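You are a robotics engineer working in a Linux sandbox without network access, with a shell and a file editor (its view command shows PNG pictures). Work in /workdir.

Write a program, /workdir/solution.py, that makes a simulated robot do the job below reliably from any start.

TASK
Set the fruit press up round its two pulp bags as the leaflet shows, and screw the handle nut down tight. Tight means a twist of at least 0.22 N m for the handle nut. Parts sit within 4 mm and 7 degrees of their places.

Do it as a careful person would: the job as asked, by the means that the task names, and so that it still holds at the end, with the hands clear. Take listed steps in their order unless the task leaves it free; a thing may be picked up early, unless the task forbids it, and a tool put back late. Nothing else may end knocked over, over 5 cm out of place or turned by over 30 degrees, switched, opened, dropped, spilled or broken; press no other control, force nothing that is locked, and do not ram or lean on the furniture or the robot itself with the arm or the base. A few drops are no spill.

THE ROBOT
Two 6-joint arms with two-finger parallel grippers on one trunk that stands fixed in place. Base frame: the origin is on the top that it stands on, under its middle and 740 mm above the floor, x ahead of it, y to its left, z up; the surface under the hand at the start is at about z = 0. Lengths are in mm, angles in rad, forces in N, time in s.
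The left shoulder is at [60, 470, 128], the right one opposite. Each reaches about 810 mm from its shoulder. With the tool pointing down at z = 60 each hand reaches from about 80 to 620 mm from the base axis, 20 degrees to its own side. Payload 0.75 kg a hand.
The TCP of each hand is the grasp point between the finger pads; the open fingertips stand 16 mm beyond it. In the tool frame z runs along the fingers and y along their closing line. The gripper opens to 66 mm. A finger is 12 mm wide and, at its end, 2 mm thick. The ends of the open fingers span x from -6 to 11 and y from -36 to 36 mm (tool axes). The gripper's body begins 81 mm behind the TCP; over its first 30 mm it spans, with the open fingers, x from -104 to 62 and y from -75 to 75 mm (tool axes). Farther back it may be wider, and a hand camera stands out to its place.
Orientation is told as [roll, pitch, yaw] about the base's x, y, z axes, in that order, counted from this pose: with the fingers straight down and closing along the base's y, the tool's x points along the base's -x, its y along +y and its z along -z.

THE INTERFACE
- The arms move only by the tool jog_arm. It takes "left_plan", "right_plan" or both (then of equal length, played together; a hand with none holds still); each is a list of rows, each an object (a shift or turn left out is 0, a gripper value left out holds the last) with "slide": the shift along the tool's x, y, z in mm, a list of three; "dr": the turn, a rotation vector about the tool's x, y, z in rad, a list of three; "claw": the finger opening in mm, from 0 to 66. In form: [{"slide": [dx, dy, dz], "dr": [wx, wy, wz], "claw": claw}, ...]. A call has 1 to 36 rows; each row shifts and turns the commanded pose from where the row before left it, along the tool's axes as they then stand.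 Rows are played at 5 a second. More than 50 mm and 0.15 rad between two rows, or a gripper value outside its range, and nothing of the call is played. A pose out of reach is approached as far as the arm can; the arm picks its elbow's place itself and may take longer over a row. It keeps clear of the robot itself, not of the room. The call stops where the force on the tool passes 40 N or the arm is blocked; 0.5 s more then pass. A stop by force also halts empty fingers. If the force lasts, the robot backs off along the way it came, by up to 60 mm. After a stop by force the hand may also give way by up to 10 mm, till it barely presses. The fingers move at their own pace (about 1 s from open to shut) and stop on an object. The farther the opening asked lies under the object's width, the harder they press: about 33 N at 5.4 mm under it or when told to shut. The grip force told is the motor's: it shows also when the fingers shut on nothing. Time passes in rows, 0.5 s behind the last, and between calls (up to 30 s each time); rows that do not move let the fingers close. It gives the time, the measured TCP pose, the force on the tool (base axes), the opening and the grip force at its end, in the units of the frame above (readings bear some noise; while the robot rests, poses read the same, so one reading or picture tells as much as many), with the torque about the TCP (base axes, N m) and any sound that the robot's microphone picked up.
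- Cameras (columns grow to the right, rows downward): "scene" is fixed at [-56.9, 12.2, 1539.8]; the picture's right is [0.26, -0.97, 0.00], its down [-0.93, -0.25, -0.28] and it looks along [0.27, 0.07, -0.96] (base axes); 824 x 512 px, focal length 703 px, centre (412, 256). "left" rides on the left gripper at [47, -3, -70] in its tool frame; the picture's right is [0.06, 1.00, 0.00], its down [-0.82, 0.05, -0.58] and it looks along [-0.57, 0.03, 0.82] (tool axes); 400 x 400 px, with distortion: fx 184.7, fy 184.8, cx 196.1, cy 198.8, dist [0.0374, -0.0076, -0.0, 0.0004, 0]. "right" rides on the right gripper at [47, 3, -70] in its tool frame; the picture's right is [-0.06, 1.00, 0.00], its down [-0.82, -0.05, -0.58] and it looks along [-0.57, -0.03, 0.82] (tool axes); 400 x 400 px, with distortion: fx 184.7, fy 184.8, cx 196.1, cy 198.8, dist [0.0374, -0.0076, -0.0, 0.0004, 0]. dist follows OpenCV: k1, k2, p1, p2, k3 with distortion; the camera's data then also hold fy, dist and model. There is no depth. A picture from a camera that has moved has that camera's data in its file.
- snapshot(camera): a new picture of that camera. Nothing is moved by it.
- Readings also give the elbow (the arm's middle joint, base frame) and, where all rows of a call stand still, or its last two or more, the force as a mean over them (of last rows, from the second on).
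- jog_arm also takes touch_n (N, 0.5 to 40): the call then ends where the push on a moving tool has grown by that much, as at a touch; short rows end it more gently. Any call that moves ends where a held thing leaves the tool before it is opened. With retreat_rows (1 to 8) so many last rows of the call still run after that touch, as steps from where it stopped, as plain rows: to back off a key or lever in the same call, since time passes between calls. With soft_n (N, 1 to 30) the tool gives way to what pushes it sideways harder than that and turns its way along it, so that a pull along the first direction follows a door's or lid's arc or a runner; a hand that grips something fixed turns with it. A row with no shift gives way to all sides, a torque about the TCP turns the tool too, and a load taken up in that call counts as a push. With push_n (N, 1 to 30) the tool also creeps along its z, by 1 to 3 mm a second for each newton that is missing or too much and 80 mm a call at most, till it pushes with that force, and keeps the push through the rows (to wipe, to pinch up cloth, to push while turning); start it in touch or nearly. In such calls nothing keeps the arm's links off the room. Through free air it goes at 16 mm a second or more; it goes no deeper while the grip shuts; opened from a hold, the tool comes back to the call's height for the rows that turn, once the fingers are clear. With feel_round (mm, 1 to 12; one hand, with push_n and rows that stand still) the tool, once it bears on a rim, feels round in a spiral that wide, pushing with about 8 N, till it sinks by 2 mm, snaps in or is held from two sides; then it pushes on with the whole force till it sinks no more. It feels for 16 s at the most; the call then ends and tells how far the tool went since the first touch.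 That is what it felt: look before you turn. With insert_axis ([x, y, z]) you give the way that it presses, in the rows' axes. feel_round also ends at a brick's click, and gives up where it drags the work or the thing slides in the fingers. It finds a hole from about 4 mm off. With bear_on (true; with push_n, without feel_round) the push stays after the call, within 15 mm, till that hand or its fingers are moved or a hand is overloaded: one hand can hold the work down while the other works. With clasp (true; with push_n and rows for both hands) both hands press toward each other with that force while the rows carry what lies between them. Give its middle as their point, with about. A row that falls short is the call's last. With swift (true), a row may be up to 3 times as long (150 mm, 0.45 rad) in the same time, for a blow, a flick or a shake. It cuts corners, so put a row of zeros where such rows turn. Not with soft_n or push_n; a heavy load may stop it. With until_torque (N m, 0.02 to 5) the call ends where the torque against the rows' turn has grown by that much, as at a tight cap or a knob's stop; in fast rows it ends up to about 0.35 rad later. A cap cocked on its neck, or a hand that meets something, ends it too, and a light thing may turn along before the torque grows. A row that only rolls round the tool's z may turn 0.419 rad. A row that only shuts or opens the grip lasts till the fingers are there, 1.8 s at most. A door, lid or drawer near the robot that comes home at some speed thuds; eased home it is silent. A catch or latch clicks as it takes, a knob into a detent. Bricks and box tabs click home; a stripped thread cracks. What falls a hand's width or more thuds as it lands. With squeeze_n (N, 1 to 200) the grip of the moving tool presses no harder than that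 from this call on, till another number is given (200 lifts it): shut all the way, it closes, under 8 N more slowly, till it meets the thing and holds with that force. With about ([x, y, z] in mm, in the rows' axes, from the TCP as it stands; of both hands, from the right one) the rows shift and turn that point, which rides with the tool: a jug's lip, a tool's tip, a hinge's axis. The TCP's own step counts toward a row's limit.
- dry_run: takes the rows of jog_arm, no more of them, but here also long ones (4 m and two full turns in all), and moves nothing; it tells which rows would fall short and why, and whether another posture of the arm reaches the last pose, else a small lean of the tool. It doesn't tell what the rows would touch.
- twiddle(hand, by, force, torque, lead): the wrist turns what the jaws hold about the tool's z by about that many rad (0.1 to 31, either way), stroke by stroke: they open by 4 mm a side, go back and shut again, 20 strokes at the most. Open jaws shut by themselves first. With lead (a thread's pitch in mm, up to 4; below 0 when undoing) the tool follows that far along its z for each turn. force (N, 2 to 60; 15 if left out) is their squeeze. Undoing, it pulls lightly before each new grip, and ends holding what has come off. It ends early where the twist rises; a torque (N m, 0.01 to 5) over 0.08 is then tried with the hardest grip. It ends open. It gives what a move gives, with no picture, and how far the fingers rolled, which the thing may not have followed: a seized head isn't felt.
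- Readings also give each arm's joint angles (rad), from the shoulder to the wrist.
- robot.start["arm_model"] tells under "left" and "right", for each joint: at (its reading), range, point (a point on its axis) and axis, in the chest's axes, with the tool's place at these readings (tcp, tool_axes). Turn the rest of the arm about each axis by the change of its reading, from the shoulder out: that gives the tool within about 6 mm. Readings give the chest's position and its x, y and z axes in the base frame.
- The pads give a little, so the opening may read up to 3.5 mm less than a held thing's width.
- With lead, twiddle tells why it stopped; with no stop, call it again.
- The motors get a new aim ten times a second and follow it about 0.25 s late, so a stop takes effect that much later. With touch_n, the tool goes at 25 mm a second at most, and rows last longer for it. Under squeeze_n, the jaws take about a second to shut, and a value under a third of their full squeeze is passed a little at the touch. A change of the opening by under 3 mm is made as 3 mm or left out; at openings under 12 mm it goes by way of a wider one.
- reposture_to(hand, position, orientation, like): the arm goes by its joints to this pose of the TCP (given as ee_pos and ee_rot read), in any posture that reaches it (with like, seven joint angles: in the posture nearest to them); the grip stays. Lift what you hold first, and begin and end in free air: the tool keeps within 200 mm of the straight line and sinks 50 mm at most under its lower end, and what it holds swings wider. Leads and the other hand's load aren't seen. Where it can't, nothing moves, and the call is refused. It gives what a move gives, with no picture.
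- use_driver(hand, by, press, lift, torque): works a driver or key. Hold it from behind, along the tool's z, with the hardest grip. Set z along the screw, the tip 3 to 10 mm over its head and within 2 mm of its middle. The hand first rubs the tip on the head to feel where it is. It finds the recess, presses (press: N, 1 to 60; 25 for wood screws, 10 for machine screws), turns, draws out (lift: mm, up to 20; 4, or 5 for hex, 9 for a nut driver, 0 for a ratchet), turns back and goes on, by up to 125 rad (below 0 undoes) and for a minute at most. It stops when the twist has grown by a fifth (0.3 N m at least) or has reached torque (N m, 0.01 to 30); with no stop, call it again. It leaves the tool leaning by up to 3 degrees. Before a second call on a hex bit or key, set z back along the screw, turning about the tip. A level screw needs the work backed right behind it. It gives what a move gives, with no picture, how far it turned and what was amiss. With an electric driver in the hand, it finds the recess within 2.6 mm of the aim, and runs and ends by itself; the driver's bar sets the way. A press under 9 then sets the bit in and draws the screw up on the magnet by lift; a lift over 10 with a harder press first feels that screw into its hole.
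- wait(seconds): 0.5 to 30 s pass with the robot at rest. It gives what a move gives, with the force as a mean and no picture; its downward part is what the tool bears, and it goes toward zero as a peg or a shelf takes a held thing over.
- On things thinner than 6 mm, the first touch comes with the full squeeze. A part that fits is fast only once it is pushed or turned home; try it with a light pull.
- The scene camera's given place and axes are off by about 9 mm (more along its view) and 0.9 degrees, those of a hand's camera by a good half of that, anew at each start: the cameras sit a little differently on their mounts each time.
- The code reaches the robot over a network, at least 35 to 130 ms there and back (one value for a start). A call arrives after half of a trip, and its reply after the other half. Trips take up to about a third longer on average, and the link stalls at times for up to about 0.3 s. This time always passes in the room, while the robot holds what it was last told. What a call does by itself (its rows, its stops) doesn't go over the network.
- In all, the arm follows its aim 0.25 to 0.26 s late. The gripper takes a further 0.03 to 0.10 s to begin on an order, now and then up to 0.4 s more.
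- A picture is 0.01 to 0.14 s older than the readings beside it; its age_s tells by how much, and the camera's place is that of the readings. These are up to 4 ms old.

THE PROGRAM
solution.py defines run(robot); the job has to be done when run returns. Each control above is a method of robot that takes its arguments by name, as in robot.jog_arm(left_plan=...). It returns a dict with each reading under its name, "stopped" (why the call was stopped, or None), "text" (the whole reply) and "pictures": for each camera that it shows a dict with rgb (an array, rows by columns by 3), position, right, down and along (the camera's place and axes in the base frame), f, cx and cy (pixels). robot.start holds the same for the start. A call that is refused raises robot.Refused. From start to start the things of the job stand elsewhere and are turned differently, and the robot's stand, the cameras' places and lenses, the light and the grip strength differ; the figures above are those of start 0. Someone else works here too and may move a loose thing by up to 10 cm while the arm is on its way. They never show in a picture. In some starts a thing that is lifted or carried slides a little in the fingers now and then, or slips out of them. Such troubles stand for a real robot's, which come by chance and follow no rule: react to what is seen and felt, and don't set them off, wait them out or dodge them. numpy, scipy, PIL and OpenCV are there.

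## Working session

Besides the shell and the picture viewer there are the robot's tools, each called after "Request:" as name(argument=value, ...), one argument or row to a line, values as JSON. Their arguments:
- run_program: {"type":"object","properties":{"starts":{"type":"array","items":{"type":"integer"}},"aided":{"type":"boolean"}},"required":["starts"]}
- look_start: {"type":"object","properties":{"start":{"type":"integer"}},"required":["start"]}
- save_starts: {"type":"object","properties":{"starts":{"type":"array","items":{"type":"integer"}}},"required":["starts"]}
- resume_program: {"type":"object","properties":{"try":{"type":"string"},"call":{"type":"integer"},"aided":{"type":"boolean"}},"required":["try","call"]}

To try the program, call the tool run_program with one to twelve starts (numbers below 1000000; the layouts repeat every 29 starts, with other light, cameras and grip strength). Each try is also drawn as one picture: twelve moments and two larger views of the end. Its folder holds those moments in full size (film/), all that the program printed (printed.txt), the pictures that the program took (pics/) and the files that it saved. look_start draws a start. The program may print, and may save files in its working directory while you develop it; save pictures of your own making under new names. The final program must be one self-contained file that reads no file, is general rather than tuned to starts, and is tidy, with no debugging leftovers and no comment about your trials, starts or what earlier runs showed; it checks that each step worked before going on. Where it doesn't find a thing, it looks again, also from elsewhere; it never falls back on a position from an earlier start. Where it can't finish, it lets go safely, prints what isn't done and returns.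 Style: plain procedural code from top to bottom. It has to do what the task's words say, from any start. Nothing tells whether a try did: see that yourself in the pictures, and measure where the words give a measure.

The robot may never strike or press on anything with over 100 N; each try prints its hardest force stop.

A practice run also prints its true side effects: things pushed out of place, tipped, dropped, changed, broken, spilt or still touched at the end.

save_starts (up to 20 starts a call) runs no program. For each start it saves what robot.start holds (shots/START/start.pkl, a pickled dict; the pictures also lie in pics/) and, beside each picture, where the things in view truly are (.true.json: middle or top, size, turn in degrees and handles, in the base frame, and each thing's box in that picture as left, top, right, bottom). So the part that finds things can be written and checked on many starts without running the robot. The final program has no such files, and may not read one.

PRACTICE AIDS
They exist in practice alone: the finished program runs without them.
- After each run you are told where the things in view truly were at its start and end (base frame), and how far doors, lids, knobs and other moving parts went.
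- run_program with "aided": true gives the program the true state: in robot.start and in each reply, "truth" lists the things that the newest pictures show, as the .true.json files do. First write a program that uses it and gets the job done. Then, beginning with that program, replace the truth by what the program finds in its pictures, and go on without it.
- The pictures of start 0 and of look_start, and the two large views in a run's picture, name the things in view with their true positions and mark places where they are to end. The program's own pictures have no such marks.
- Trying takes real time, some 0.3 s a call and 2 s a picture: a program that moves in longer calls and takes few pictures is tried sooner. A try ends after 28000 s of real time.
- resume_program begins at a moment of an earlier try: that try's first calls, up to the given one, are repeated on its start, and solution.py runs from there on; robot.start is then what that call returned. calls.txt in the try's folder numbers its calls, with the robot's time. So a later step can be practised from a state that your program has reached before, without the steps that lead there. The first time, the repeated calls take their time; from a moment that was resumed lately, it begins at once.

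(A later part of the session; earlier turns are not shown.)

```bash
cd /workdir; cat src/80_plan.py
```

```text
# ---------------------------------------------------------------- ways to hold the things

PAD_CENTRE = np.array([4, 0, 9.0])
GAPE = 11.0
ROUND = range(0, 360, 30)

# Grips for a thing that stands: the pads' x and y, the lowest z of the fingertips, the tool's
# azimuths, the width between the pads and a price for being second best.
GRIPS = {
    "floor": [(0, 34, 7.5, [-90], 17, 0), (0, -34, 7.5, [90], 17, 0),
              (78, 0, 10, [90, -90], 5, 3), (-78, 0, 10, [90, -90], 5, 3)],
    "bag": [(0.2 - y * y / 400, y, 73, [90, -90], 41 - y * y / 200, abs(y) / 20)
            for y in (-19, 0, 19)],
    "stave": [(-1.9, 0, 96, [90, -90], 9.2, 0), (-2.5, 0, 92, [0, 180], 42, 0.5),
              (-2.1, -12, 96, [90], 9, 3), (-2.1, 12, 96, [-90], 9, 3)],
    "hoop": [(0, y, 2, [90, -90], 11, 0) for y in (-85, 85)],
    "board": [(-5.5, y, 19, ROUND, 9.8, 0) for y in (-26, 26)],
    "block": [(x, 0, 15, [0, 180], 24, 0) for x in (-22, 0, 22)]
             + [(-28, 0, 22, [0], 24, 4), (28, 0, 22, [180], 24, 4)],
    "plate": [(0, y, 5, [90, -90], 40, abs(y) / 60) for y in (-28, -15, 0, 15, 28)],
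    "washer": [(0, 0, 2, ROUND, 41, 0)],
    "nut": [(0, 0, z, [-25, 0, 25, 155, 180, 205], 35, price) for z, price in ((14, 0), (21, 3))]}

# Where a thing can be pinched from any side: the x, y and z of the middle between the pads, the
# closing axis, turns about the thing's z that give more such places, the width and a price.
PINCHES = {
    "floor": [([0], [38], [13], X, (0, 180), 17, 0), ([77.5], [0], [18], X, range(0, 360, 45), 5, 2),
              ([0], [50.3], [5], Y, (0, 180), 59.4, 3), ([73], [0], [12], Z, ROUND, 24, 5)],
    "bag": [([0], [0], (24, 46, 68), X, [0], 41, 0), ([-0.7], (-19, 19), (24, 68), X, [0], 39, 1)],
    "stave": [([-1.5], [0], range(15, 100, 15), Y, [0], 42, 0), ([-1.9], [0], [103], X, [0], 9, 1),
              ([-0.5], (-12, 0, 12), (12, 45, 80), X, [0], 12, 1)],
    "hoop": [([0], [85], [9], X, (0, 180), 11, 0), ([71.8], [0], [9], X, ROUND, 2, 4)],
    "board": [([-1.3], (-18, 18), [8], X, [0], 55, 1), ([-18], (-42, -24, 24, 42), [8], Z, [0], 15.6, 1),
              ([12], (-20, 0, 20), [8], Z, [0], 15.6, 1)],
    "block": [((-30, -12, 12, 30), [0], [17], Y, [0], 24, 0), ((-33, -12, 12, 33), [0], [17], Z, [0], 34, 1)],
    "plate": [([0], (-38, -15, 15, 38), [11], X, [0], 40, 0), ([0], (-38, -20, 20, 38), [11], Z, [0], 22, 1)],
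    "washer": [([0], [0], [5.5], X, ROUND, 41, 0), ([14], [0], [5.5], Z, ROUND, 11, 1)],
    "nut": [([0], [0], (6, 17, 28), Y, (-25, 0, 25), 35, 0), ([0], (-10, 10), [17], Z, [0], 34, 1),
            ((-28, 28), [0], [16], Y, [0], 10, 4), ((-28, 28), [0], [16], Z, [0], 10, 4)]}
CLOSING = {X: turn(Z, np.pi / 2), Y: np.eye(4), Z: turn(X, np.pi / 2)}


def grip_set(poses, holds, widths, openings, prices):
    """Grips: the tool's poses in the thing's frame before and after the fingers shut, and so on."""
    return Record(poses=poses, holds=holds, widths=widths, openings=openings, prices=prices)


def subset(grips, keep):
    return Record(**{name: values[keep] for name, values in vars(grips).items()})


def hand_fits(shape, grips):
    """Which grips keep the open hand off the thing."""
    gaps = cKDTree(shape.skin).query(apply(grips.poses, hand_centres(grips.openings)),
                                     distance_upper_bound=25)[0] - HAND[:, 3]
    return gaps.min(1) > 1


def tilt_price(tools):
    return (np.arccos(np.clip(-tools[:, Z, Z], -1, 1)) / (50 * DEG)) ** 2


def usual_grips(kind, shape):
    poses, facts = [], []
    for x, y, lowest, azimuths, width, price in GRIPS[kind]:
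        for azimuth, tilt, roll in corners(azimuths, range(0, 81, 10), (0, 180)) * DEG:
            tool = leaning(azimuth, tilt, roll)
            pad, tips = apply(tool, PAD_CENTRE)[0], apply(tool, corners((-1, 9), [0], [16]))
            poses.append(shift(x - pad[X], y - pad[Y], lowest - tips[:, Z].min()) @ tool)
            facts.append((width, price))
    poses, (widths, prices) = np.array(poses), np.transpose(facts)
    grips = grip_set(poses, poses, widths, widths + GAPE, prices + tilt_price(poses))
    return subset(grips, hand_fits(shape, grips))


def all_pinches(w, kind):
    """Tool poses in the thing's frame, widths and prices: the usual grips, and all round each pinch."""
    usual = w.grips[kind]
    poses, facts = list(usual.poses), list(zip(usual.widths, usual.prices - tilt_price(usual.poses)))
    for xs, ys, zs, axis, turns, width, price in PINCHES[kind]:
        for middle in corners(xs, ys, zs):
            about, side, roll = corners(turns, np.arange(0, 360, 12), (0, 180)).T * DEG
            poses += list(turn(Z, about) @ shift(*middle) @ CLOSING[axis] @ turn(Y, side)
                          @ turn(Z, roll) @ shift(*-PAD_CENTRE))
            facts += [(width, price)] * len(about)
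    return np.array(poses), *np.transpose(facts)


def awkward_grips(w, thing, slants):
    """Grips for a thing however it lies; the fingers meet it at these slants and turn it as they shut."""
    holds, widths, prices = all_pinches(w, thing.kind)
    pinch, slant = np.indices((len(holds), len(slants))).reshape(2, -1)
    degrees = Rotation.from_matrix(slants[:, :3, :3]).magnitude()[slant] / DEG
    openings = np.minimum(widths[pinch] + GAPE + degrees / 2, WIDE_OPEN)
    tools = thing.pose @ holds[pinch] @ slants[slant]
    tips = apply(tools, corners((-1, 9), [0], [16]))[..., Z].min(1) - abs(tools[:, Z, Y]) * openings / 2
    rise = np.clip(apply(thing.pose, thing.shape.skin)[:, Z].min() + 1.5 - tips, 0, None)
    holds = holds[pinch] @ shift(x=rise * tools[:, Z, X], z=rise * tools[:, Z, Z])
    grips = grip_set(inv(thing.pose) @ shift(z=rise) @ tools, holds, widths[pinch], openings,
                     prices[pinch] + tilt_price(tools) + rise / 5 + degrees / 8)
    grips = subset(grips, (rise < 7) & (tools[:, Z, Z] < 0.1))
    grips = subset(grips, hand_fits(thing.shape, grips))
    if thing.kind in REVERSIBLE and not standing(thing.pose):
        grips = subset(grips, np.arange(2 * len(grips.poses)) // 2)
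        grips.holds[1::2] = flips(thing.shape)[1] @ grips.holds[1::2]
    return grips


def grip_slants(kind):
    """Turns of the tool away from a grip, about its pads; a bag also rocks on its round back."""
    pivots = [(Z, 0, angle) for angle in range(8, 49, 8)] + [(X, 0, angle) for angle in (12, 24)]
    if kind == "bag":
        pivots += [(X, y, angle) for y in (-31, 31) for angle in (35, 42, 49)]
    return np.array([shift(*PAD_CENTRE + (0, y, 0)) @ turn(axis, sense * angle * DEG)
                     @ shift(*(0, aside - y, 0) - PAD_CENTRE)
                     for axis, y, angle in pivots for sense in (1, -1) for aside in (-7, 0, 7)])


# ---------------------------------------------------------------- planning

STANDOFF, LIFT = 70.0, 38.0
OVER_TABLE = np.array([45, 12])

# In the leaflet's order. For each kind: its offset from the spindle and height over the tray, the
# turns about the spindle that give its places, and the stations on the way there, each as the
# distance outward from the place and the height above it.
STEPS = {kind: Record(offset=offset, turns=turns, stations=stations)
         for kind, offset, turns, stations in (
    ("floor", (0, 0, 1.2), [0], [(0, 216), (0, 11)]),
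    ("bag", (31.5, 0, 7), [0, 180], [(30, 39), (0, 20)]),
    ("stave", (66.5, 0, 7.2), range(0, 360, 45), [(28, 33), (0, 21)]),
    ("hoop", (0, 0, 101.6), [0], [(0, 118), (0, 30)]),
    ("board", (29.5, 0, 99.3), [0, 180], [(22, 46), (0, 32)]),
    ("block", (0, 26, 115), [0, 180], [(18, 42), (0, 28)]),
    ("plate", (0, 0, 149.1), [0], [(0, 70), (0, 59)]),
    ("washer", (0, 0, 171), [0], [(0, 48), (0, 37)]),
    ("nut", (0, 0, 194.6), [0], [(0, 26), (0, 14)]))}


def next_kind(w):
    """The first kind in the leaflet's order that is not all in place."""
    for kind in STEPS:
        if sum(thing.placed for thing in of_kind(w, kind)) < KINDS[kind].count:
            return kind
    return None


def loose_things(w):
    return [thing for thing in w.things if thing.kind in STEPS and not thing.placed]


def free_places(w, kind):
    """The places still open to this kind; each is a list of poses that look alike."""
    step, alike = STEPS[kind], np.arange(0, 360, max(KINDS[kind].period, 60)) * DEG
    if kind == "nut":
        alike = np.arange(0, 360, 30) * DEG
    places = [w.tray @ turn(Z, angle * DEG) @ shift(*step.offset) @ turn(Z, alike)
              for angle in step.turns]
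    taken = [thing.pose[:3, 3] for thing in of_kind(w, kind) if thing.placed]
    return [place for place in places if all(norm(place[0, :3, 3] - spot) > 15 for spot in taken)]


def sits_in(thing, seat, leeway=1.0):
    """Whether the thing is within the allowed 4 mm and 7 degrees of a seat, times the leeway."""
    offset = inv(seat) @ thing.pose
    if thing.kind in ("washer", "nut"):
        offset = offset @ turn(Z, -heading(offset))
    error = pose_step(offset)
    return norm(error[:3]) < 4 * leeway and norm(error[3:]) < 7 * DEG * leeway


def stations_to(w, kind, seat):
    """Where a thing pauses on its way to a seat in the press."""
    outward = unit((seat - w.tray)[:2, 3])
    return np.array([shift(*(out * outward), up) @ seat for out, up in STEPS[kind].stations])


def on_spindle(w, thing):
    """Whether the spindle passes through the thing."""
    spindle = apply(inv(thing.pose) @ w.tray, corners([0], [0], range(8, 205, 4)))
    inside = ((spindle > thing.shape.low) & (spindle < thing.shape.high)).all(1)
    return not any(STEPS[thing.kind].offset[:2]) and inside.any()


def way_out(w, thing):
    """The shift that takes a thing clear of all round it with the least scraping."""
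    if standing(thing.pose):
        return shift(z=LIFT)
    skin = some_points(thing.shape, thing.pose, 300)
    if on_spindle(w, thing):
        return shift(z=w.tray[Z, 3] + 222 - skin[:, Z].min())
    ways = unit(np.vstack([(0, 0, 1), circle(1, 0.15, 8), circle(1, 1.2, 8)]))
    ways = np.vstack([length * ways for length in (LIFT, 70, 110)])
    gaps = make_room(w, [thing]).query(skin + np.linspace(0, ways, 13)[1:, :, None],
                                       distance_upper_bound=12)[0]
    lengths = norm(ways, axis=1)
    prices = ((gaps < 2.5).mean((0, 2)) * lengths * 4 + 0.5 * np.clip(12 - gaps[-1].min(1), 0, None)
              + lengths / 25 + norm(ways[:, :2], axis=1) / 20)
    return shift(*ways[prices.argmin()])


def strain(joints):
    """A price for postures near the ends of the joints' ranges; infinite beyond them."""
    slack = np.minimum(joints - JOINT_LOW, JOINT_HIGH - joints)
    return np.nan_to_num((3 * np.clip(1 - slack / 0.3, 0, 1) ** 2).sum(-1), nan=np.inf)


def rate(room, arm, tools, openings, kind):
    """A price for each row of tool poses that a hand with such a thing is to pass through."""
    joints = reach(arm, tools)
    prices = (strain(joints) + burden(arm, joints, kind)).max(1)
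    prices[~(abs(np.diff(joints, axis=1)).max((1, 2)) < 1.2)] = np.inf
    gaps = np.full(len(tools), FAR)
    for k in range(tools.shape[1]):
        alive = np.flatnonzero(np.isfinite(prices))
        for first in range(0, len(alive), 500):
            rows = alive[first:first + 500]
            gaps[rows] = np.minimum(gaps[rows], clearance(
                room, arm, joints[rows, k], openings[rows], far=14))
        prices[gaps < 0.5] = np.inf
    marks = np.array([(0, 0, 0), (40, 0, -100.0)])
    for failure in arm.failures:
        apart = norm(apply(tools, marks) - apply(failure, marks), axis=(2, 3)).min(1)
        prices += 5 * np.exp(-(apart / 50) ** 2)
    return prices + 6 * np.clip(1 - gaps / 14, 0, 1) ** 3


def pick_tools(pose, grips, lift=shift(z=LIFT)):
    """For each grip, the tool's way: looking, nearing, gripping and lifting."""
    tools = pose @ grips
    return np.stack([tools @ shift(z=-STANDOFF), tools @ shift(z=-25), tools, lift @ tools], -3)


def put_tools(stations, seat, holds):
    """For each grip, the tool's way: through the stations, to the seat and back from it."""
    poses = [stations[0], (stations[0] + stations[-1]) / 2, stations[-1], seat]
    return np.stack([pose @ holds for pose in poses]
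                    + [seat @ holds @ shift(z=-back) for back in (20, 55)], -3)


def pick_prices(w, thing, grips):
    """The price of picking the thing up, for each arm and grip."""
    room, tools = make_room(w, [thing]), pick_tools(thing.pose, grips.poses, way_out(w, thing))
    return grips.prices + [rate(room, arm, tools, grips.openings, thing.kind) for arm in w.arms]


def put_prices(w, room, kind, place, grips):
    """The price of putting a thing in this place, for each of its seats, each arm and each grip."""
    return np.array([[rate(room, arm, put_tools(stations_to(w, kind, seat), seat, grips.holds),
                           np.minimum(grips.widths + GAPE, WIDE_OPEN), kind)
                      for arm in w.arms] for seat in place])


def cheapest(prices, count=1):
    """The indices of the lowest finite prices."""
    order = np.argsort(prices, axis=None)[:count]
    return [np.unravel_index(k, prices.shape) for k in order if np.isfinite(prices.flat[k])]


def make_move(w, thing, grips, arm, grip, seat, stations, goal):
    """A move of a thing by an arm. Its goal is the "press", the "table" or the other "hand"."""
    return Record(thing=thing, arm=w.arms[arm], grip=grips.poses[grip], hold=grips.holds[grip],
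                  width=grips.widths[grip], opening=grips.openings[grip], lift=way_out(w, thing),
                  seat=seat, stations=stations, goal=goal, usual=grips is w.grips[thing.kind])


def move_to_press(w, thing, grips, place, prices):
    """The move with the lowest of these prices, which go by seat, arm and grip; or None."""
    for seat, arm, grip in cheapest(prices):
        return make_move(w, thing, grips, arm, grip, place[seat],
                         stations_to(w, thing.kind, place[seat]), "press")
    return None


def free_spots(shape, stance, room):
    """Poses in which a thing could rest on the open table, and a price for each."""
    spots = corners(np.arange(130, 650, 25), np.arange(-400, 401, 25), [15])
    reach_out = norm(apply(stance, shape.skin)[:, :2], axis=1).max()
    gaps = np.min([room.query(spots + (0, 0, up), distance_upper_bound=250)[0]
                   for up in (0, 50, 100)], 0) - reach_out
    spots, gaps = spots[gaps > 18], gaps[gaps > 18]
    poses = shift(*spots.T[:2])[:, None] @ turn(Z, np.arange(0, 360, 20) * DEG) @ stance
    return poses.reshape(-1, 4, 4), np.repeat(3 * np.clip(1 - gaps / 80, 0, 1) ** 2, poses.shape[1])


def move_to_table(w, thing, grips, firsts, seconds=None, stance=np.eye(4)):
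    """A move to a spot on the table, in this stance, or None.

    firsts are the prices of taking the thing now, by arm and grip. If it is to be taken up again,
    seconds are the prices of going on with each of the usual grips.
    """
    room = make_room(w, [thing])
    spots, crowding = free_spots(thing.shape, stance, room)
    lowest = (apply(stance @ grips.holds, hand_centres(grips.openings))[..., Z] - HAND[:, 3]).min(1)
    legs = [(grips, np.where(lowest > -2, firsts + tilt_price(stance @ grips.holds), np.inf))]
    if seconds is not None:
        legs.append((w.grips[thing.kind], seconds))
    hope, tables = crowding + norm((spots - thing.pose)[:, :3, 3], axis=1) / 400, []
    for held, prices in legs:
        options = cheapest(prices, 16)
        totals = np.reshape([prices[arm, grip] + sum(
            strain(reach(w.arms[arm], spots @ held.holds[grip] @ shift(z=-back))) for back in (0, STANDOFF))
            for arm, grip in options], (len(options), len(spots)))
        tables.append((held, prices, options, totals))
        hope = hope + totals.min(0, initial=np.inf)
    best, move = np.inf, None
    for (spot,) in cheapest(hope + np.random.default_rng(0).uniform(0, 1, len(hope)), 120):
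        price, choices = crowding[spot], []
        for held, prices, options, totals in tables:
            arm, grip = options[totals[:, spot].argmin()]
            price += prices[arm, grip] + rate(room, w.arms[arm], pick_tools(
                spots[spot], held.holds[[grip]]), held.openings[[grip]], thing.kind)[0]
            choices.append((arm, grip))
        if price < best:
            best, move = price, (*choices[0], spots[spot], shift(z=OVER_TABLE) @ spots[spot])
    return move and make_move(w, thing, grips, *move, "table")


def meeting_poses(thing, room):
    """Poses of all kinds in the open air between the arms, and a price for each."""
    random = np.random.default_rng(0)
    middles = random.uniform((150, -180, 130), (520, 180, 380), (20000, 3))
    middles = middles[room.query(middles)[0] > thing.shape.radius + 40]
    poses = shift(*middles.T)
    poses[:, :3, :3] = Rotation.from_quat(random.normal(size=(len(poses), 4))).as_matrix()
    return poses @ shift(*-thing.shape.middle), middles[:, Z] / 100


def move_to_hand(w, thing, grips, firsts, seconds):
    """A move that hands the thing to the other hand, which takes it with a usual grip; or None."""
    room, usual, backs = make_room(w, [thing]), w.grips[thing.kind], shift(z=[0, -25, -STANDOFF])
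    meetings, heights = meeting_poses(thing, room)
    pairs = np.full(firsts.shape + usual.prices.shape, np.inf)
    for arm, grip in cheapest(firsts, 60):
        hand = apply(grips.holds[grip] @ backs[:2], hand_centres(grips.widths[grip] + GAPE))
        giver, free = cKDTree(ball_skin(hand, HAND[:, 3])), np.isfinite(seconds[1 - arm])
        gaps = (giver.query(apply(usual.poses[free], hand_centres(usual.openings[free])),
                            distance_upper_bound=45)[0] - HAND[:, 3]).min(1, initial=20)
        pairs[arm, grip, free] = (firsts[arm, grip] + seconds[1 - arm, free]
                                  + np.where(gaps > 4, 60 / (gaps + 2).clip(1), np.inf))
    best, move = np.inf, None
    for arm, grip, take in cheapest(pairs + np.random.default_rng(0).uniform(0, 1.5, pairs.shape), 30):
        giver, taker = w.arms[arm], w.arms[1 - arm]
        gives, takes = grips.holds[grip] @ backs, usual.poses[take] @ backs
        hope = heights + strain(reach(giver, meetings @ gives[0])) + strain(reach(taker, meetings @ takes[0]))
        for (k,) in cheapest(hope, 6):
            price = pairs[arm, grip, take] + heights[k] + rate(
                room, giver, (meetings[k] @ gives)[None], grips.openings[[grip]], thing.kind)[0] + rate(
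                room, taker, (meetings[k] @ takes)[None], usual.openings[[take]], thing.kind)[0]
            if price < best:
                best, move = price, make_move(w, thing, grips, arm, grip, meetings[k], None, "hand")
                move.onward = make_move(w, thing, usual, 1 - arm, take, None, None, None)
    return move


def onward_prices(w, thing):
    """The price of going on with each arm and usual grip, once the thing has been set right."""
    usual = w.grips[thing.kind]
    if thing.kind != next_kind(w):
        return np.array([usual.prices, usual.prices])
    room = make_room(w, [thing])
    return usual.prices + np.min([put_prices(w, room, thing.kind, place, usual).min(0)
                                  for place in free_places(w, thing.kind)], 0)


def plan_with(w, thing, grips, firsts, to_press):
    """A move with one of these grips: into the press, else upright onto the table, else to the other hand."""
    best = np.argsort(firsts.min(0))[:400]
    best = best[np.isfinite(firsts.min(0)[best])]
    if not len(best):
        return None
    grips, firsts = subset(grips, best), firsts[:, best]
    if to_press and thing.kind == next_kind(w):
        room, places = make_room(w, [thing]), free_places(w, thing.kind)
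        prices = np.array([firsts + put_prices(w, room, thing.kind, place, grips) for place in places])
        for place, *_ in cheapest(prices):
            return move_to_press(w, thing, grips, places[place], prices[place])
    seconds = onward_prices(w, thing)
    return (move_to_table(w, thing, grips, firsts, seconds)
            or move_to_hand(w, thing, grips, firsts, seconds))


def plan_awkward(w, thing):
    """A move for a thing that has fallen, or that no usual grip can take; or None."""
    for slants in (np.eye(4)[None], grip_slants(thing.kind)):
        grips = awkward_grips(w, thing, slants)
        move = len(grips.poses) and plan_with(w, thing, grips, pick_prices(w, thing, grips), True)
        if move:
            return move
    return None


def plan_held(w, arm, to_press):
    """A move for the thing that the arm holds; if there is no better one, it is laid down as it lay."""
    thing, hold, width = arm.load, inv(arm.grip)[None], np.array([arm.held_width + 2])
    grips = grip_set(hold, hold, width, np.minimum(width + GAPE, WIDE_OPEN), np.zeros(1))
    firsts = np.array([[0 if item is arm else np.inf] for item in w.arms])
    stance = arm.stance @ shift(*-thing.shape.middle)
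    stance = shift(z=-apply(stance, thing.shape.skin)[:, Z].min()) @ stance
    return (plan_with(w, thing, grips, firsts, to_press)
            or move_to_table(w, thing, grips, firsts, None, stance))


def plan_standing(w, things):
    """A move for one of these standing things of a kind: into the press, or to a new grip; or None."""
    kind = things[0].kind
    places, usual = free_places(w, kind), w.grips[kind]
    picks = [pick_prices(w, thing, usual) for thing in things]
    room = make_room(w, [thing for thing in things if kind != "stave"])
    puts = [put_prices(w, room, kind, place, usual) for place in places]
    direct = np.array([[(pick + put).min() for put in puts] for pick in picks])
    indirect = np.array([[pick.min() + (put + usual.prices).min() + 5 + 10 * thing.regrips for put in puts]
                         for thing, pick in zip(things, picks)])
    pairs = list(zip(*linear_sum_assignment(np.minimum(np.minimum(direct, indirect), 100))))
    moves = [(direct[i, j], move_to_press(w, things[i], usual, places[j], picks[i] + puts[j]))
             for i, j in pairs if direct[i, j] <= indirect[i, j] and np.isfinite(direct[i, j])]
    if moves:
        return min(moves, key=lambda item: item[0] - item[1].width / 10)[1]
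    for i, j in sorted(pairs, key=lambda pair: indirect[pair]):
        move = move_to_table(w, things[i], usual, picks[i], puts[j].min(0) + usual.prices)
        if move:
            return move
    return None


def with_things(w, things):
    return Record(**{**vars(w), "things": things})


def plan_fetch(w):
    """A move that fetches a later part which the growing press would put out of reach, or None."""
    for thing in loose_things(w):
        if next_kind(w) not in ("bag", "stave") or thing.kind in ("bag", "stave") or thing.regrips > 1:
            continue
        earlier, usual = list(STEPS)[:list(STEPS).index(thing.kind)], w.grips[thing.kind]
        coming = [make_thing(w, part, place[0]) for part in earlier for place in free_places(w, part)]
        staying = [item for item in w.things if item.placed or item.kind not in earlier]
        later = pick_prices(with_things(w, staying + coming), thing, usual).min()
        if later < 13:
            continue
        now, crowded, move = pick_prices(w, thing, usual), with_things(w, w.things + coming), None
        if now.min() < later - 4:
            move = move_to_table(crowded, thing, usual, now, onward_prices(w, thing))
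        elif np.isinf(later):
            move = plan_awkward(w, thing)
        if move:
            return move
    return None


def plan_move(w):
    """The next move: for what is in a hand, else for what has fallen, else for the leaflet's next part."""
    for arm in w.arms:
        if arm.load:
            return plan_held(w, arm, True)
    due = [thing for thing in loose_things(w) if thing.kind == next_kind(w)]
    fallen = [thing for thing in loose_things(w) if not standing(thing.pose)]
    ready = [thing for thing in due if standing(thing.pose)]
    for thing in sorted(fallen, key=lambda thing: -middle_of(thing)[Z]):
        move = plan_awkward(w, thing)
        if move:
            return move
    move = plan_fetch(w) or ready and plan_standing(w, ready)
    for thing in sorted(ready, key=lambda thing: thing.regrips):
        move = move or plan_awkward(w, thing)
    return move or None


# ---------------------------------------------------------------- choosing where to look from

def holder_postures(move):
    """The postures that the working arm passes through as it picks the thing up and puts it down."""
    tools = [] if move.thing.held else [pick_tools(move.thing.pose, move.grip, move.lift)]
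    if move.goal == "hand":
        return solve_joints(move.arm, np.vstack(tools + [[move.seat @ move.hold]]))
    return solve_joints(move.arm, np.vstack(tools + [put_tools(move.stations, move.seat, move.hold)]))


def cameras_on(arm, target, distances, tilts):
    """Postures from which the arm's camera has the target in its picture, above the fingers."""
    azimuth, tilt, roll, distance = np.array([(a * DEG, t * DEG, r * DEG, d) for a in range(0, 360, 20)
                                              for t in tilts for r in (0, 90, 180, 270)
                                              for d in distances]).T
    joints = reach(arm, shift(*target) @ leaning(azimuth, tilt, roll)
                   @ shift(*(np.outer((0.26, 0, -0.97), distance) - arm.mount[:3, 3:])))
    return joints[strain(joints) < 2.5]


def visible_share(w, arms, points, scene):
    """How many of the points the first arm's camera would see, with the arms standing so."""
    view = Record(arm=arms[0], lens=arms[0].lens,
                  pose=tool_pose(arms[0], arms[0].joints) @ arms[0].mount)
    view.near = robot_depth(Record(arms=arms), view, (400, 400))
    points = apply(inv(view.pose), points)
    return (in_sight(view, points)[1] & ~hidden(view, points, scene)).mean()


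def posed(arm, joints, opening):
    return Record(**{**vars(arm), "joints": joints, "opening": opening})


def plan_view(w, arm, other, room, scene, points, taken, lowest=0):
    """A posture from which the arm's camera sees the points well, and not from the places taken."""
    target = points.mean(0)
    joints = np.vstack([arm.joints, cameras_on(arm, target, (170, 220, 280, 350), (25, 42, 58, 72))])
    tools = tool_pose(arm, joints)
    rays = target - (tools @ arm.mount)[:, :3, 3]
    cosines = unit(rays) @ unit(target - np.reshape(taken, (-1, 3))).T
    sameness = np.where(cosines < 0.97, np.abs(cosines) ** (2 * len(taken)), np.inf).sum(1)
    gaps = clearance(room, arm, joints, WIDE_OPEN, far=45)
    open_air = (gaps > 20) & (tools[:, Z, 3] > lowest) & (tools[:, X, 3] > 70)
    prices = (strain(joints) + norm(rays, axis=1) / 90 + 2.5 * sameness
              + np.where(open_air, (45 - gaps) / 20, np.inf)
              + np.sqrt(norm((joints - arm.joints) * JOINT_LEVERS, axis=1) / 700))
    best, choice = np.inf, None
    for (k,) in cheapest(prices, 60):
        if prices[k] < best:
            share = visible_share(w, [posed(arm, joints[k], WIDE_OPEN), other], points, scene)
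            if prices[k] + 7 * (1 - share) < best and share > 0.1:
                best, choice = prices[k] + 7 * (1 - share), joints[k]
    return choice


def plan_watch(w, move):
    """A posture from which the free hand's camera sees the thing arrive, from another side."""
    skin = some_points(move.thing.shape, np.eye(4))
    postures = holder_postures(move)
    holder = posed(move.arm, postures[-4], move.width)
    room = make_room(w, extra=[arm_skin(holder, postures, move.opening), *apply(move.stations, skin)])
    return plan_view(w, other_arm(w, move.arm), holder, room,
                     [thing for thing in w.things if thing is not move.thing],
                     apply(move.stations[[0, -1, -1]], skin).reshape(-1, 3),
                     [(tool_pose(holder, holder.joints) @ holder.mount)[:3, 3]])
```

```bash
cd /workdir; cat src/85_survey.py src/90_handle.py
```

```text
# ---------------------------------------------------------------- getting to know the table

# Tool poses of the left arm for the survey: x, y, z, azimuth, tilt, roll; the right one mirrors them.
SURVEY = [(250, 250, 340, -45, 40, 150), (470, 220, 340, -60, 45, 130), (620, 300, 340, -40, 55, 180),
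          (600, 410, 340, 0, 50, 160), (430, 410, 340, 20, 25, 110), (240, 130, 340, -90, 45, 90),
          (300, 410, 340, -30, 0, 0), (330, 200, 330, -70, 55, 0), (330, 400, 340, -100, 40, -60),
          (250, 330, 340, -20, 20, -100), (400, 330, 340, 0, 45, -140)]


def make_world(robot):
    w = Record(robot=robot, things=[], arms=[], fixtures=fixtures(), tray=None, move=None,
               attempt=None, last_spot=None, surveys=0,
               shapes={kind: entry.make() for kind, entry in KINDS.items()})
    w.grips = {kind: usual_grips(kind, w.shapes[kind]) for kind in GRIPS}
    for name, sense in (("left", -1), ("right", 1)):
        picture, stand = robot.start["pictures"][name], shift(60, -470.0 * sense, 128)
        arm = Record(name=name, sense=sense, stand=stand, offsets=np.zeros(6), errors=np.zeros(18),
                     lead=np.zeros(6), load=None, failures=[], white=np.array([128, 120, 108.0]))
        arm.lens = Record(fx=picture["f"], fy=picture["fy"], cx=picture["cx"], cy=picture["cy"],
                          k1=picture["dist"][0], k2=picture["dist"][1])
        arm.told = Record(sense=sense, stand=stand, offsets=np.zeros(6),
                          mount=inv(tool_reading(robot.start, arm)) @ camera_pose(picture))
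        arm.mount = mount_from_fingers(arm, picture["rgb"], robot.start[name + "_grip_width"])
        w.arms.append(arm)
    take_readings(w, robot.start)
    return w


def swing(w, arm, goal):
    """Moves the joints straight to the goal; for use high above the table."""
    drive(w, arm, np.linspace(arm.joints, goal, 30)[1:], 44)
    return True


def rise_from_start(w):
    for arm in w.arms:
        outward = unit((arm.tool - arm.stand)[:3, 3] * (1, 1, 0))
        lean = step_pose(np.r_[0, 0, 0, np.cross(outward, (0, 0, 25 * DEG)) @ arm.tool[:3, :3]])
        glide(w, arm, shift(z=max(0, 335 - arm.tool[Z, 3])) @ arm.tool @ lean, 25)
    swing(w, w.arms[1], PARKED)


def survey(w, move):
    """Pictures of the whole table from both hands, each time from somewhat other sides."""
    swerve, w.surveys = (0, 20, -20, 10, -10)[w.surveys % 5], w.surveys + 1
    views = []
    for arm in w.arms:
        move(w, other_arm(w, arm), PARKED)
        room, side = room_round(w, arm), -arm.sense
        for x, y, z, azimuth, tilt, roll in SURVEY:
            tool = shift(x, side * y, z) @ leaning(*np.array([
                side * (azimuth + swerve), tilt, side * roll]) * DEG)
            goal = np.clip(solve_joints(arm, tool), JOINT_LOW + 0.06, JOINT_HIGH - 0.06)
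            if (move is swing or clearance(room, arm, goal, arm.opening) > 20) and move(w, arm, goal):
                views.append(look(w, arm))
    return views


def look_round(w, points, lowest, scene):
    """Pictures of these points from several sides, by the hands that can come near them."""
    views, target = [], points.mean(0)
    arms = sorted(w.arms, key=lambda arm: -norm(arm.stand[:3, 3] - target))
    for arm, wanted in zip(arms, (3, 7)):
        other = other_arm(w, arm)
        for attempt in range(wanted - len(views)):
            vantage = plan_view(w, arm, posed(other, PARKED, WIDE_OPEN), make_room(w), scene, points,
                                [view.pose[:3, 3] for view in views], lowest)
            if vantage is not None and go(w, other, PARKED, WIDE_OPEN) and go(w, arm, vantage, WIDE_OPEN):
                views.append(look(w, arm))
    return views


def top_layer(w):
    """The parts in the press that nothing rests on yet."""
    for kind in list(STEPS)[::-1]:
        layer = [thing for thing in of_kind(w, kind) if thing.placed]
        if layer:
            return [] if kind == "nut" else layer
    return []


def recheck(w, views, thing):
    """Fits a loose thing afresh if the views show its place, and forgets it if it is not there."""
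    seen = filling(views, thing, w.things)[1]
    if seen > 0.8 and standing(thing.pose):
        forget(w, thing)
        found = best_fit(w, views, thing.kind, [thing.pose])
        if found.merit > LEAST_MERIT:
            thing.sure = thing.sure and found.merit > 0.6 * thing.merit
            thing.pose, thing.merit = found.pose, found.merit
            w.things.append(thing)
    elif seen > 0.8:
        thing.sure = False


def recheck_placed(w, views, thing):
    """Casts doubt on a part in the press if the views show that it has been knocked out of place."""
    share, seen = filling(views, thing, w.things)
    trial = make_thing(w, thing.kind, thing.pose, spread(3, 3, 1.5, 2, 2, 6))
    adjust(views, [trial], [trial if item is thing else item for item in w.things], (7, 4, 2), None, False)
    if seen > 0.8 and (share < 0.55 or (trial.support > 0.3 and not sits_in(trial, thing.pose, 1.3))):
        thing.placed = thing.sure = False


def look_closely(w, thing):
    """Looks at a doubtful thing from several sides and finds it afresh; tells whether it is there."""
    scene = [item for item in w.things if item is not thing]
    views = look_round(w, some_points(thing.shape, thing.pose), 60, scene)
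    forget(w, thing)
    found = seek(w, views, thing.kind, [middle_of(thing)], thing.shape.radius + 50, [thing.pose])
    if not found or found.merit < LEAST_MERIT:
        return False
    found.regrips = thing.regrips
    w.things.append(found)
    if found.kind == next_kind(w):
        found.placed = any(sits_in(found, seat, 0.8) for place in free_places(w, found.kind) for seat in place)
    return True


def search(w, views, spots, reach_out):
    """Seeks the missing parts in these views, and looks closely at all that is doubtful."""
    ruled_out = []
    for _ in range(3):
        for kind in (kind for kind in missing(w) if kind in STEPS):
            hints = [fit.pose for fit in standing_fits(w, views, colour_volume(w, views, [kind]), kind)]
            while kind in missing(w):
                found = seek(w, views, kind, spots, reach_out, hints, ruled_out)
                if not found:
                    break
                found.sure = False
                w.things.append(found)
        mistaken = [middle_of(thing) for thing in loose_things(w)
                    if not thing.sure and not look_closely(w, thing)]
        if not mistaken:
            return
        ruled_out += mistaken


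def find_again(w, spot):
    """Looks round the spot of a mishap, and then over the whole table if a thing is still missing."""
    if spot is not None:
        views = look_round(w, points_round(spot), 165, w.things)
        for thing in loose_things(w):
            if norm((middle_of(thing) - spot)[:2]) < 260:
                recheck(w, views, thing)
        search(w, views, [spot], 220)
        if norm(w.tray[:2, 3] - spot[:2]) < 200:
            for thing in top_layer(w):
                recheck_placed(w, views, thing)
            if not all(thing.sure for thing in w.things):
                search(w, views, [spot], 220)
    if missing(w):
        views = survey(w, go)
        for thing in loose_things(w):
            recheck(w, views, thing)
        discover(w, views, [kind for kind in missing(w) if kind not in STEPS])
        search(w, views, corners((110, 350, 590), range(-500, 501, 250), [0]), 170)


# ---------------------------------------------------------------- picking and placing

SQUEEZE = {"bag": 15}
IN_HAND_DOUBT = spread(2.5, 1, 2.5, 1.5, 3, 1.5)
FIXED_DOUBT = spread(0.15, 0.15, 0.15, 0.05, 0.05, 0.1)
SEATED_DOUBT = spread(0.4, 0.4, 0.3, 0.3, 0.3, 0.4)


def make_way(w, move):
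    """Parks the free arm if it stands where the working one has to go."""
    other = other_arm(w, move.arm)
    swept = cKDTree(arm_skin(move.arm, holder_postures(move), move.opening))
    if clearance(swept, other, other.joints, other.opening) < 19:
        travel(w, other, PARKED)


def locate(w, arm, thing):
    """Finds the thing afresh in a picture from the hand that is about to take it."""
    view, others = look(w, arm), [item for item in w.things if item is not thing]
    middle = shift(*middle_of(thing))
    nudges = [shift(x, y) @ turn(Z, yaw * DEG) for x, y, yaw in corners((-7, 0, 7), (-7, 0, 7), (-10, 10))]
    trials = []
    for poses in (look_alikes(thing.kind, thing.pose), middle @ nudges @ inv(middle) @ thing.pose):
        for pose in poses:
            trial = make_thing(w, thing.kind, pose, resting_doubt(pose, 4, 5, 2 if thing.held else 0.7))
            for spans in ((8, 5), (3, 2)):
                adjust([view], [trial], others + [trial], spans, free_views=False)
            trial.merit = trial.support * filling([view], trial, others)[0] - 0.1 * bool(trials)
            trials.append(trial)
        if max(trial.merit for trial in trials) > 0.55:
            break
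    best = max(trials, key=lambda trial: trial.merit)
    points = some_points(thing.shape, np.eye(4))
    if best.merit < 0.15 or misfit(best.pose, thing.pose, points) > 12:
        thing.sure = False
        raise RuntimeError(f"a {thing.kind} is no longer as it was")
    thing.pose, thing.merit = best.pose, best.merit


def let_go(w, arm, opening):
    if arm.load:
        arm.load.held, arm.load = False, None
    set_fingers(w, arm, opening)
    glide(w, arm, arm.tool @ shift(z=-55), 9)


def take_hold(w, move):
    """Looks at the thing from close by, goes in and shuts the fingers on it."""
    arm, thing = move.arm, move.thing
    locate(w, arm, thing)
    tool, thing.sure = thing.pose @ move.grip, False
    glide(w, arm, tool @ shift(z=-min(32, 12 + move.width)), 14)
    glide(w, arm, tool, 7)
    arrived = settle(w, arm, tool, 1.2) < 6
    if arrived:
        set_fingers(w, arm, 0, squeeze_n=SQUEEZE.get(thing.kind, 200))
    if not arrived or not move.width - 7 < arm.opening < move.width + 3:
        let_go(w, arm, move.opening)
        raise RuntimeError(f"the grip on a {thing.kind} missed")


def note_load(move, stance):
    """Notes that the thing now rides with the hand, and how it may be laid down."""
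    arm, thing = move.arm, move.thing
    arm.load, arm.grip, arm.held_width, arm.stance = thing, inv(move.hold), arm.opening, stance
    thing.held = thing.sure = True


def pick(w, move):
    arm = move.arm
    take_hold(w, move)
    note_load(move, shift(*-arm.tool[:3, 3]) @ arm.tool @ inv(move.hold))
    lifted = move.lift @ arm.tool
    glide(w, arm, lifted, 8)
    settle(w, arm, lifted, 4)


def press_parts(w):
    """The base and all that is in the press, as fixed marks for the cameras."""
    marks = [thing for thing in w.things if thing.kind == "base" or thing.placed]
    for thing in marks:
        thing.doubt = FIXED_DOUBT if thing.kind == "base" else SEATED_DOUBT
    return marks + [make_thing(w, "spindle", marks[0].pose, FIXED_DOUBT)]


def fit_to_press(w, views, thing, span, carrier=None):
    """Fits the thing in views that are themselves fitted to the press."""
    marks = press_parts(w)
    poses = [mark.pose for mark in marks]
    for spans in ((span, 0.6 * span), (2.5, 2)):
        adjust(views, [thing] + marks, w.things, spans, carrier)
        for mark, pose in zip(marks, poses):
            mark.pose = pose


def seek_load(w, arm, views):
    """Finds a load that has sagged or turned in the fingers."""
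    thing, pads = arm.load, arm.tool @ shift(*PAD_CENTRE)
    trials = []
    for x, z, degrees in [*corners([0], [0], (0, -8, 8, -17, 17, -27, 27)),
                          *corners((-6, 6), (-6, 6), (0, -12, 12)), (0, 15, 0)]:
        pose = pads @ shift(x, 0, z) @ turn(Y, degrees * DEG) @ inv(pads) @ arm.tool @ arm.grip
        trial = make_thing(w, thing.kind, pose, thing.doubt)
        scene = [trial if item is thing else item for item in w.things]
        adjust(views, [trial], scene, (9, 5, 2.5), free_views=False)
        trial.merit = trial.support * filling(views, trial, scene)[0] - norm((x, z, degrees)) / 300
        trials.append(trial)
    thing.pose = max(trials, key=lambda trial: trial.merit).pose


def measure_load(w, arm, watcher, span, doubtful=False):
    """Measures how the load sits in the fingers, against the press."""
    thing = arm.load
    thing.doubt = twists(inv(arm.grip) @ shift(*PAD_CENTRE)) @ IN_HAND_DOUBT
    if not doubtful:
        views = [look(w, camera) for camera in (arm, watcher) if camera]
        fit_to_press(w, views, thing, span, views[0])
    if doubtful or thing.support < 0.3:
        views = [look(w, camera) for camera in (arm, watcher) if camera]
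        seek_load(w, arm, views)
        fit_to_press(w, views, thing, 5, views[0])
    arm.grip = inv(arm.tool) @ thing.pose


def foot_points(arm):
    shape = arm.load.shape
    return apply(arm.grip, corners(*np.c_[shape.low, shape.high][:2] * 0.8, [0]))


def bring_over(w, move, station, watcher):
    """Holds the load at the station, as the cameras see it."""
    arm = move.arm
    for attempt in range(3):
        settle(w, arm, station @ inv(arm.grip), 1.5, foot_points(arm))
        measure_load(w, arm, watcher, 5)
        if misfit(arm.tool, station @ inv(arm.grip), foot_points(arm)) < 3:
            break
    settle(w, arm, station @ inv(arm.grip), 0.9, foot_points(arm))


def height_over(thing, seat):
    return thing.pose[Z, 3] - seat[Z, 3]


def jiggle(w, arm):
    """Shakes the load a little sideways and about its upright, to let it drop into its place."""
    pose, phase = arm.load.pose, np.linspace(0, 1, 34)[1:]
    swell = np.sin(np.pi * phase) ** 0.7
    poses = (shift(*(5 * swell * [np.cos(8 * np.pi * phase), np.sin(8 * np.pi * phase)])) @ pose
             @ turn(Z, 2.5 * DEG * swell * np.sin(5 * np.pi * phase)))
    drive(w, arm, solve_joints(arm, poses @ inv(arm.grip)), 5)


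def lower(w, arm, seat):
    """Lowers the load to its seat in short steps; tells whether it got there."""
    owed, jiggles = 0.0, 0
    while height_over(arm.load, seat) > 0.3:
        height = height_over(arm.load, seat)
        if owed > 3.5 and height < 3:
            break
        if owed > 6:
            if jiggles == 2:
                return False
            jiggles, step = jiggles + 1, 0
            jiggle(w, arm)
        else:
            step = min(height + 1.2, 9, 9 - owed)
            aside = np.clip(0.5 * (seat - arm.load.pose)[:2, 3], -1, 1)
            glide(w, arm, shift(*aside, -step) @ arm.tool, 3)
        owed = max(0, owed + step - height + height_over(arm.load, seat))
    return True


def put(w, move, watcher):
    arm = move.arm
    travel(w, arm, solve_joints(arm, move.stations[0] @ inv(arm.grip)))
    measure_load(w, arm, watcher, 10)
    settle(w, arm, move.stations[0] @ inv(arm.grip), 2 if move.goal == "press" else 6, foot_points(arm))
    for attempt in range(4):
        glide(w, arm, move.stations[-1] @ inv(arm.grip), 6)
        bring_over(w, move, move.stations[-1], watcher)
        if lower(w, arm, move.seat):
            return let_go(w, arm, move.opening)
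    raise RuntimeError(f"a {move.thing.kind} does not go down into its place")


def check_seat(w, move):
    """Looks whether the thing sits in its place, and marks it as placed if so."""
    thing, views, fits = move.thing, [look(w, arm) for arm in w.arms], []
    for drop in (12, 0) if thing.kind == "nut" else (0,):
        thing.pose, thing.doubt = shift(z=-drop) @ move.seat, spread(1.2, 1.2, 1, 1.2, 1.2, 1.5)
        fit_to_press(w, views, thing, 5)
        fits.append((thing.support, thing.pose))
    support, thing.pose = max(fits, key=lambda fit: fit[0])
    thing.placed = thing.sure = (support > 0.25 and filling(views, thing, w.things)[0] > 0.6
                                 and sits_in(thing, move.seat))
    if not thing.placed:
        raise RuntimeError(f"a {thing.kind} does not sit right")


def hand_over(w, move):
    """Brings the load to where the hands meet, and lets the other hand take it."""
    giver, onward = move.arm, move.onward
    travel(w, giver, solve_joints(giver, move.seat @ inv(giver.grip)))
    facing = reach(onward.arm, move.thing.pose @ onward.grip @ shift(z=-STANDOFF))
    if np.isnan(facing).any() or not go(w, onward.arm, facing, onward.opening):
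        raise RuntimeError("the hands cannot meet")
    measure_load(w, giver, onward.arm, 10, True)
    take_hold(w, onward)
    let_go(w, giver, move.opening)
    note_load(onward, np.eye(4))


def post_watcher(w, move):
    """Takes the free hand to where it sees the thing arrive; returns that arm, or None."""
    vantage, watcher = plan_watch(w, move), other_arm(w, move.arm)
    return watcher if vantage is not None and go(w, watcher, vantage, WIDE_OPEN) else None


def carry_out(w, move):
    """Makes the move. After an unusual grip it only lifts and measures the thing, to be planned anew."""
    arm, thing, w.move = move.arm, move.thing, move
    w.attempt = arm, thing.pose @ move.grip
    make_way(w, move)
    if not arm.load:
        travel(w, arm, holder_postures(move)[0], move.opening)
    if not arm.load and not move.usual:
        pick(w, move)
        return measure_load(w, arm, None, 10, True)
    watcher = None if move.goal == "hand" else post_watcher(w, move)
    if not arm.load:
        pick(w, move)
    w.attempt = arm, move.seat @ move.hold
    if move.goal == "hand":
        return hand_over(w, move)
    put(w, move, watcher)
    if move.goal == "press":
        return check_seat(w, move)
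    thing.pose, thing.regrips, thing.sure = move.seat, thing.regrips + 1, standing(move.seat)
```

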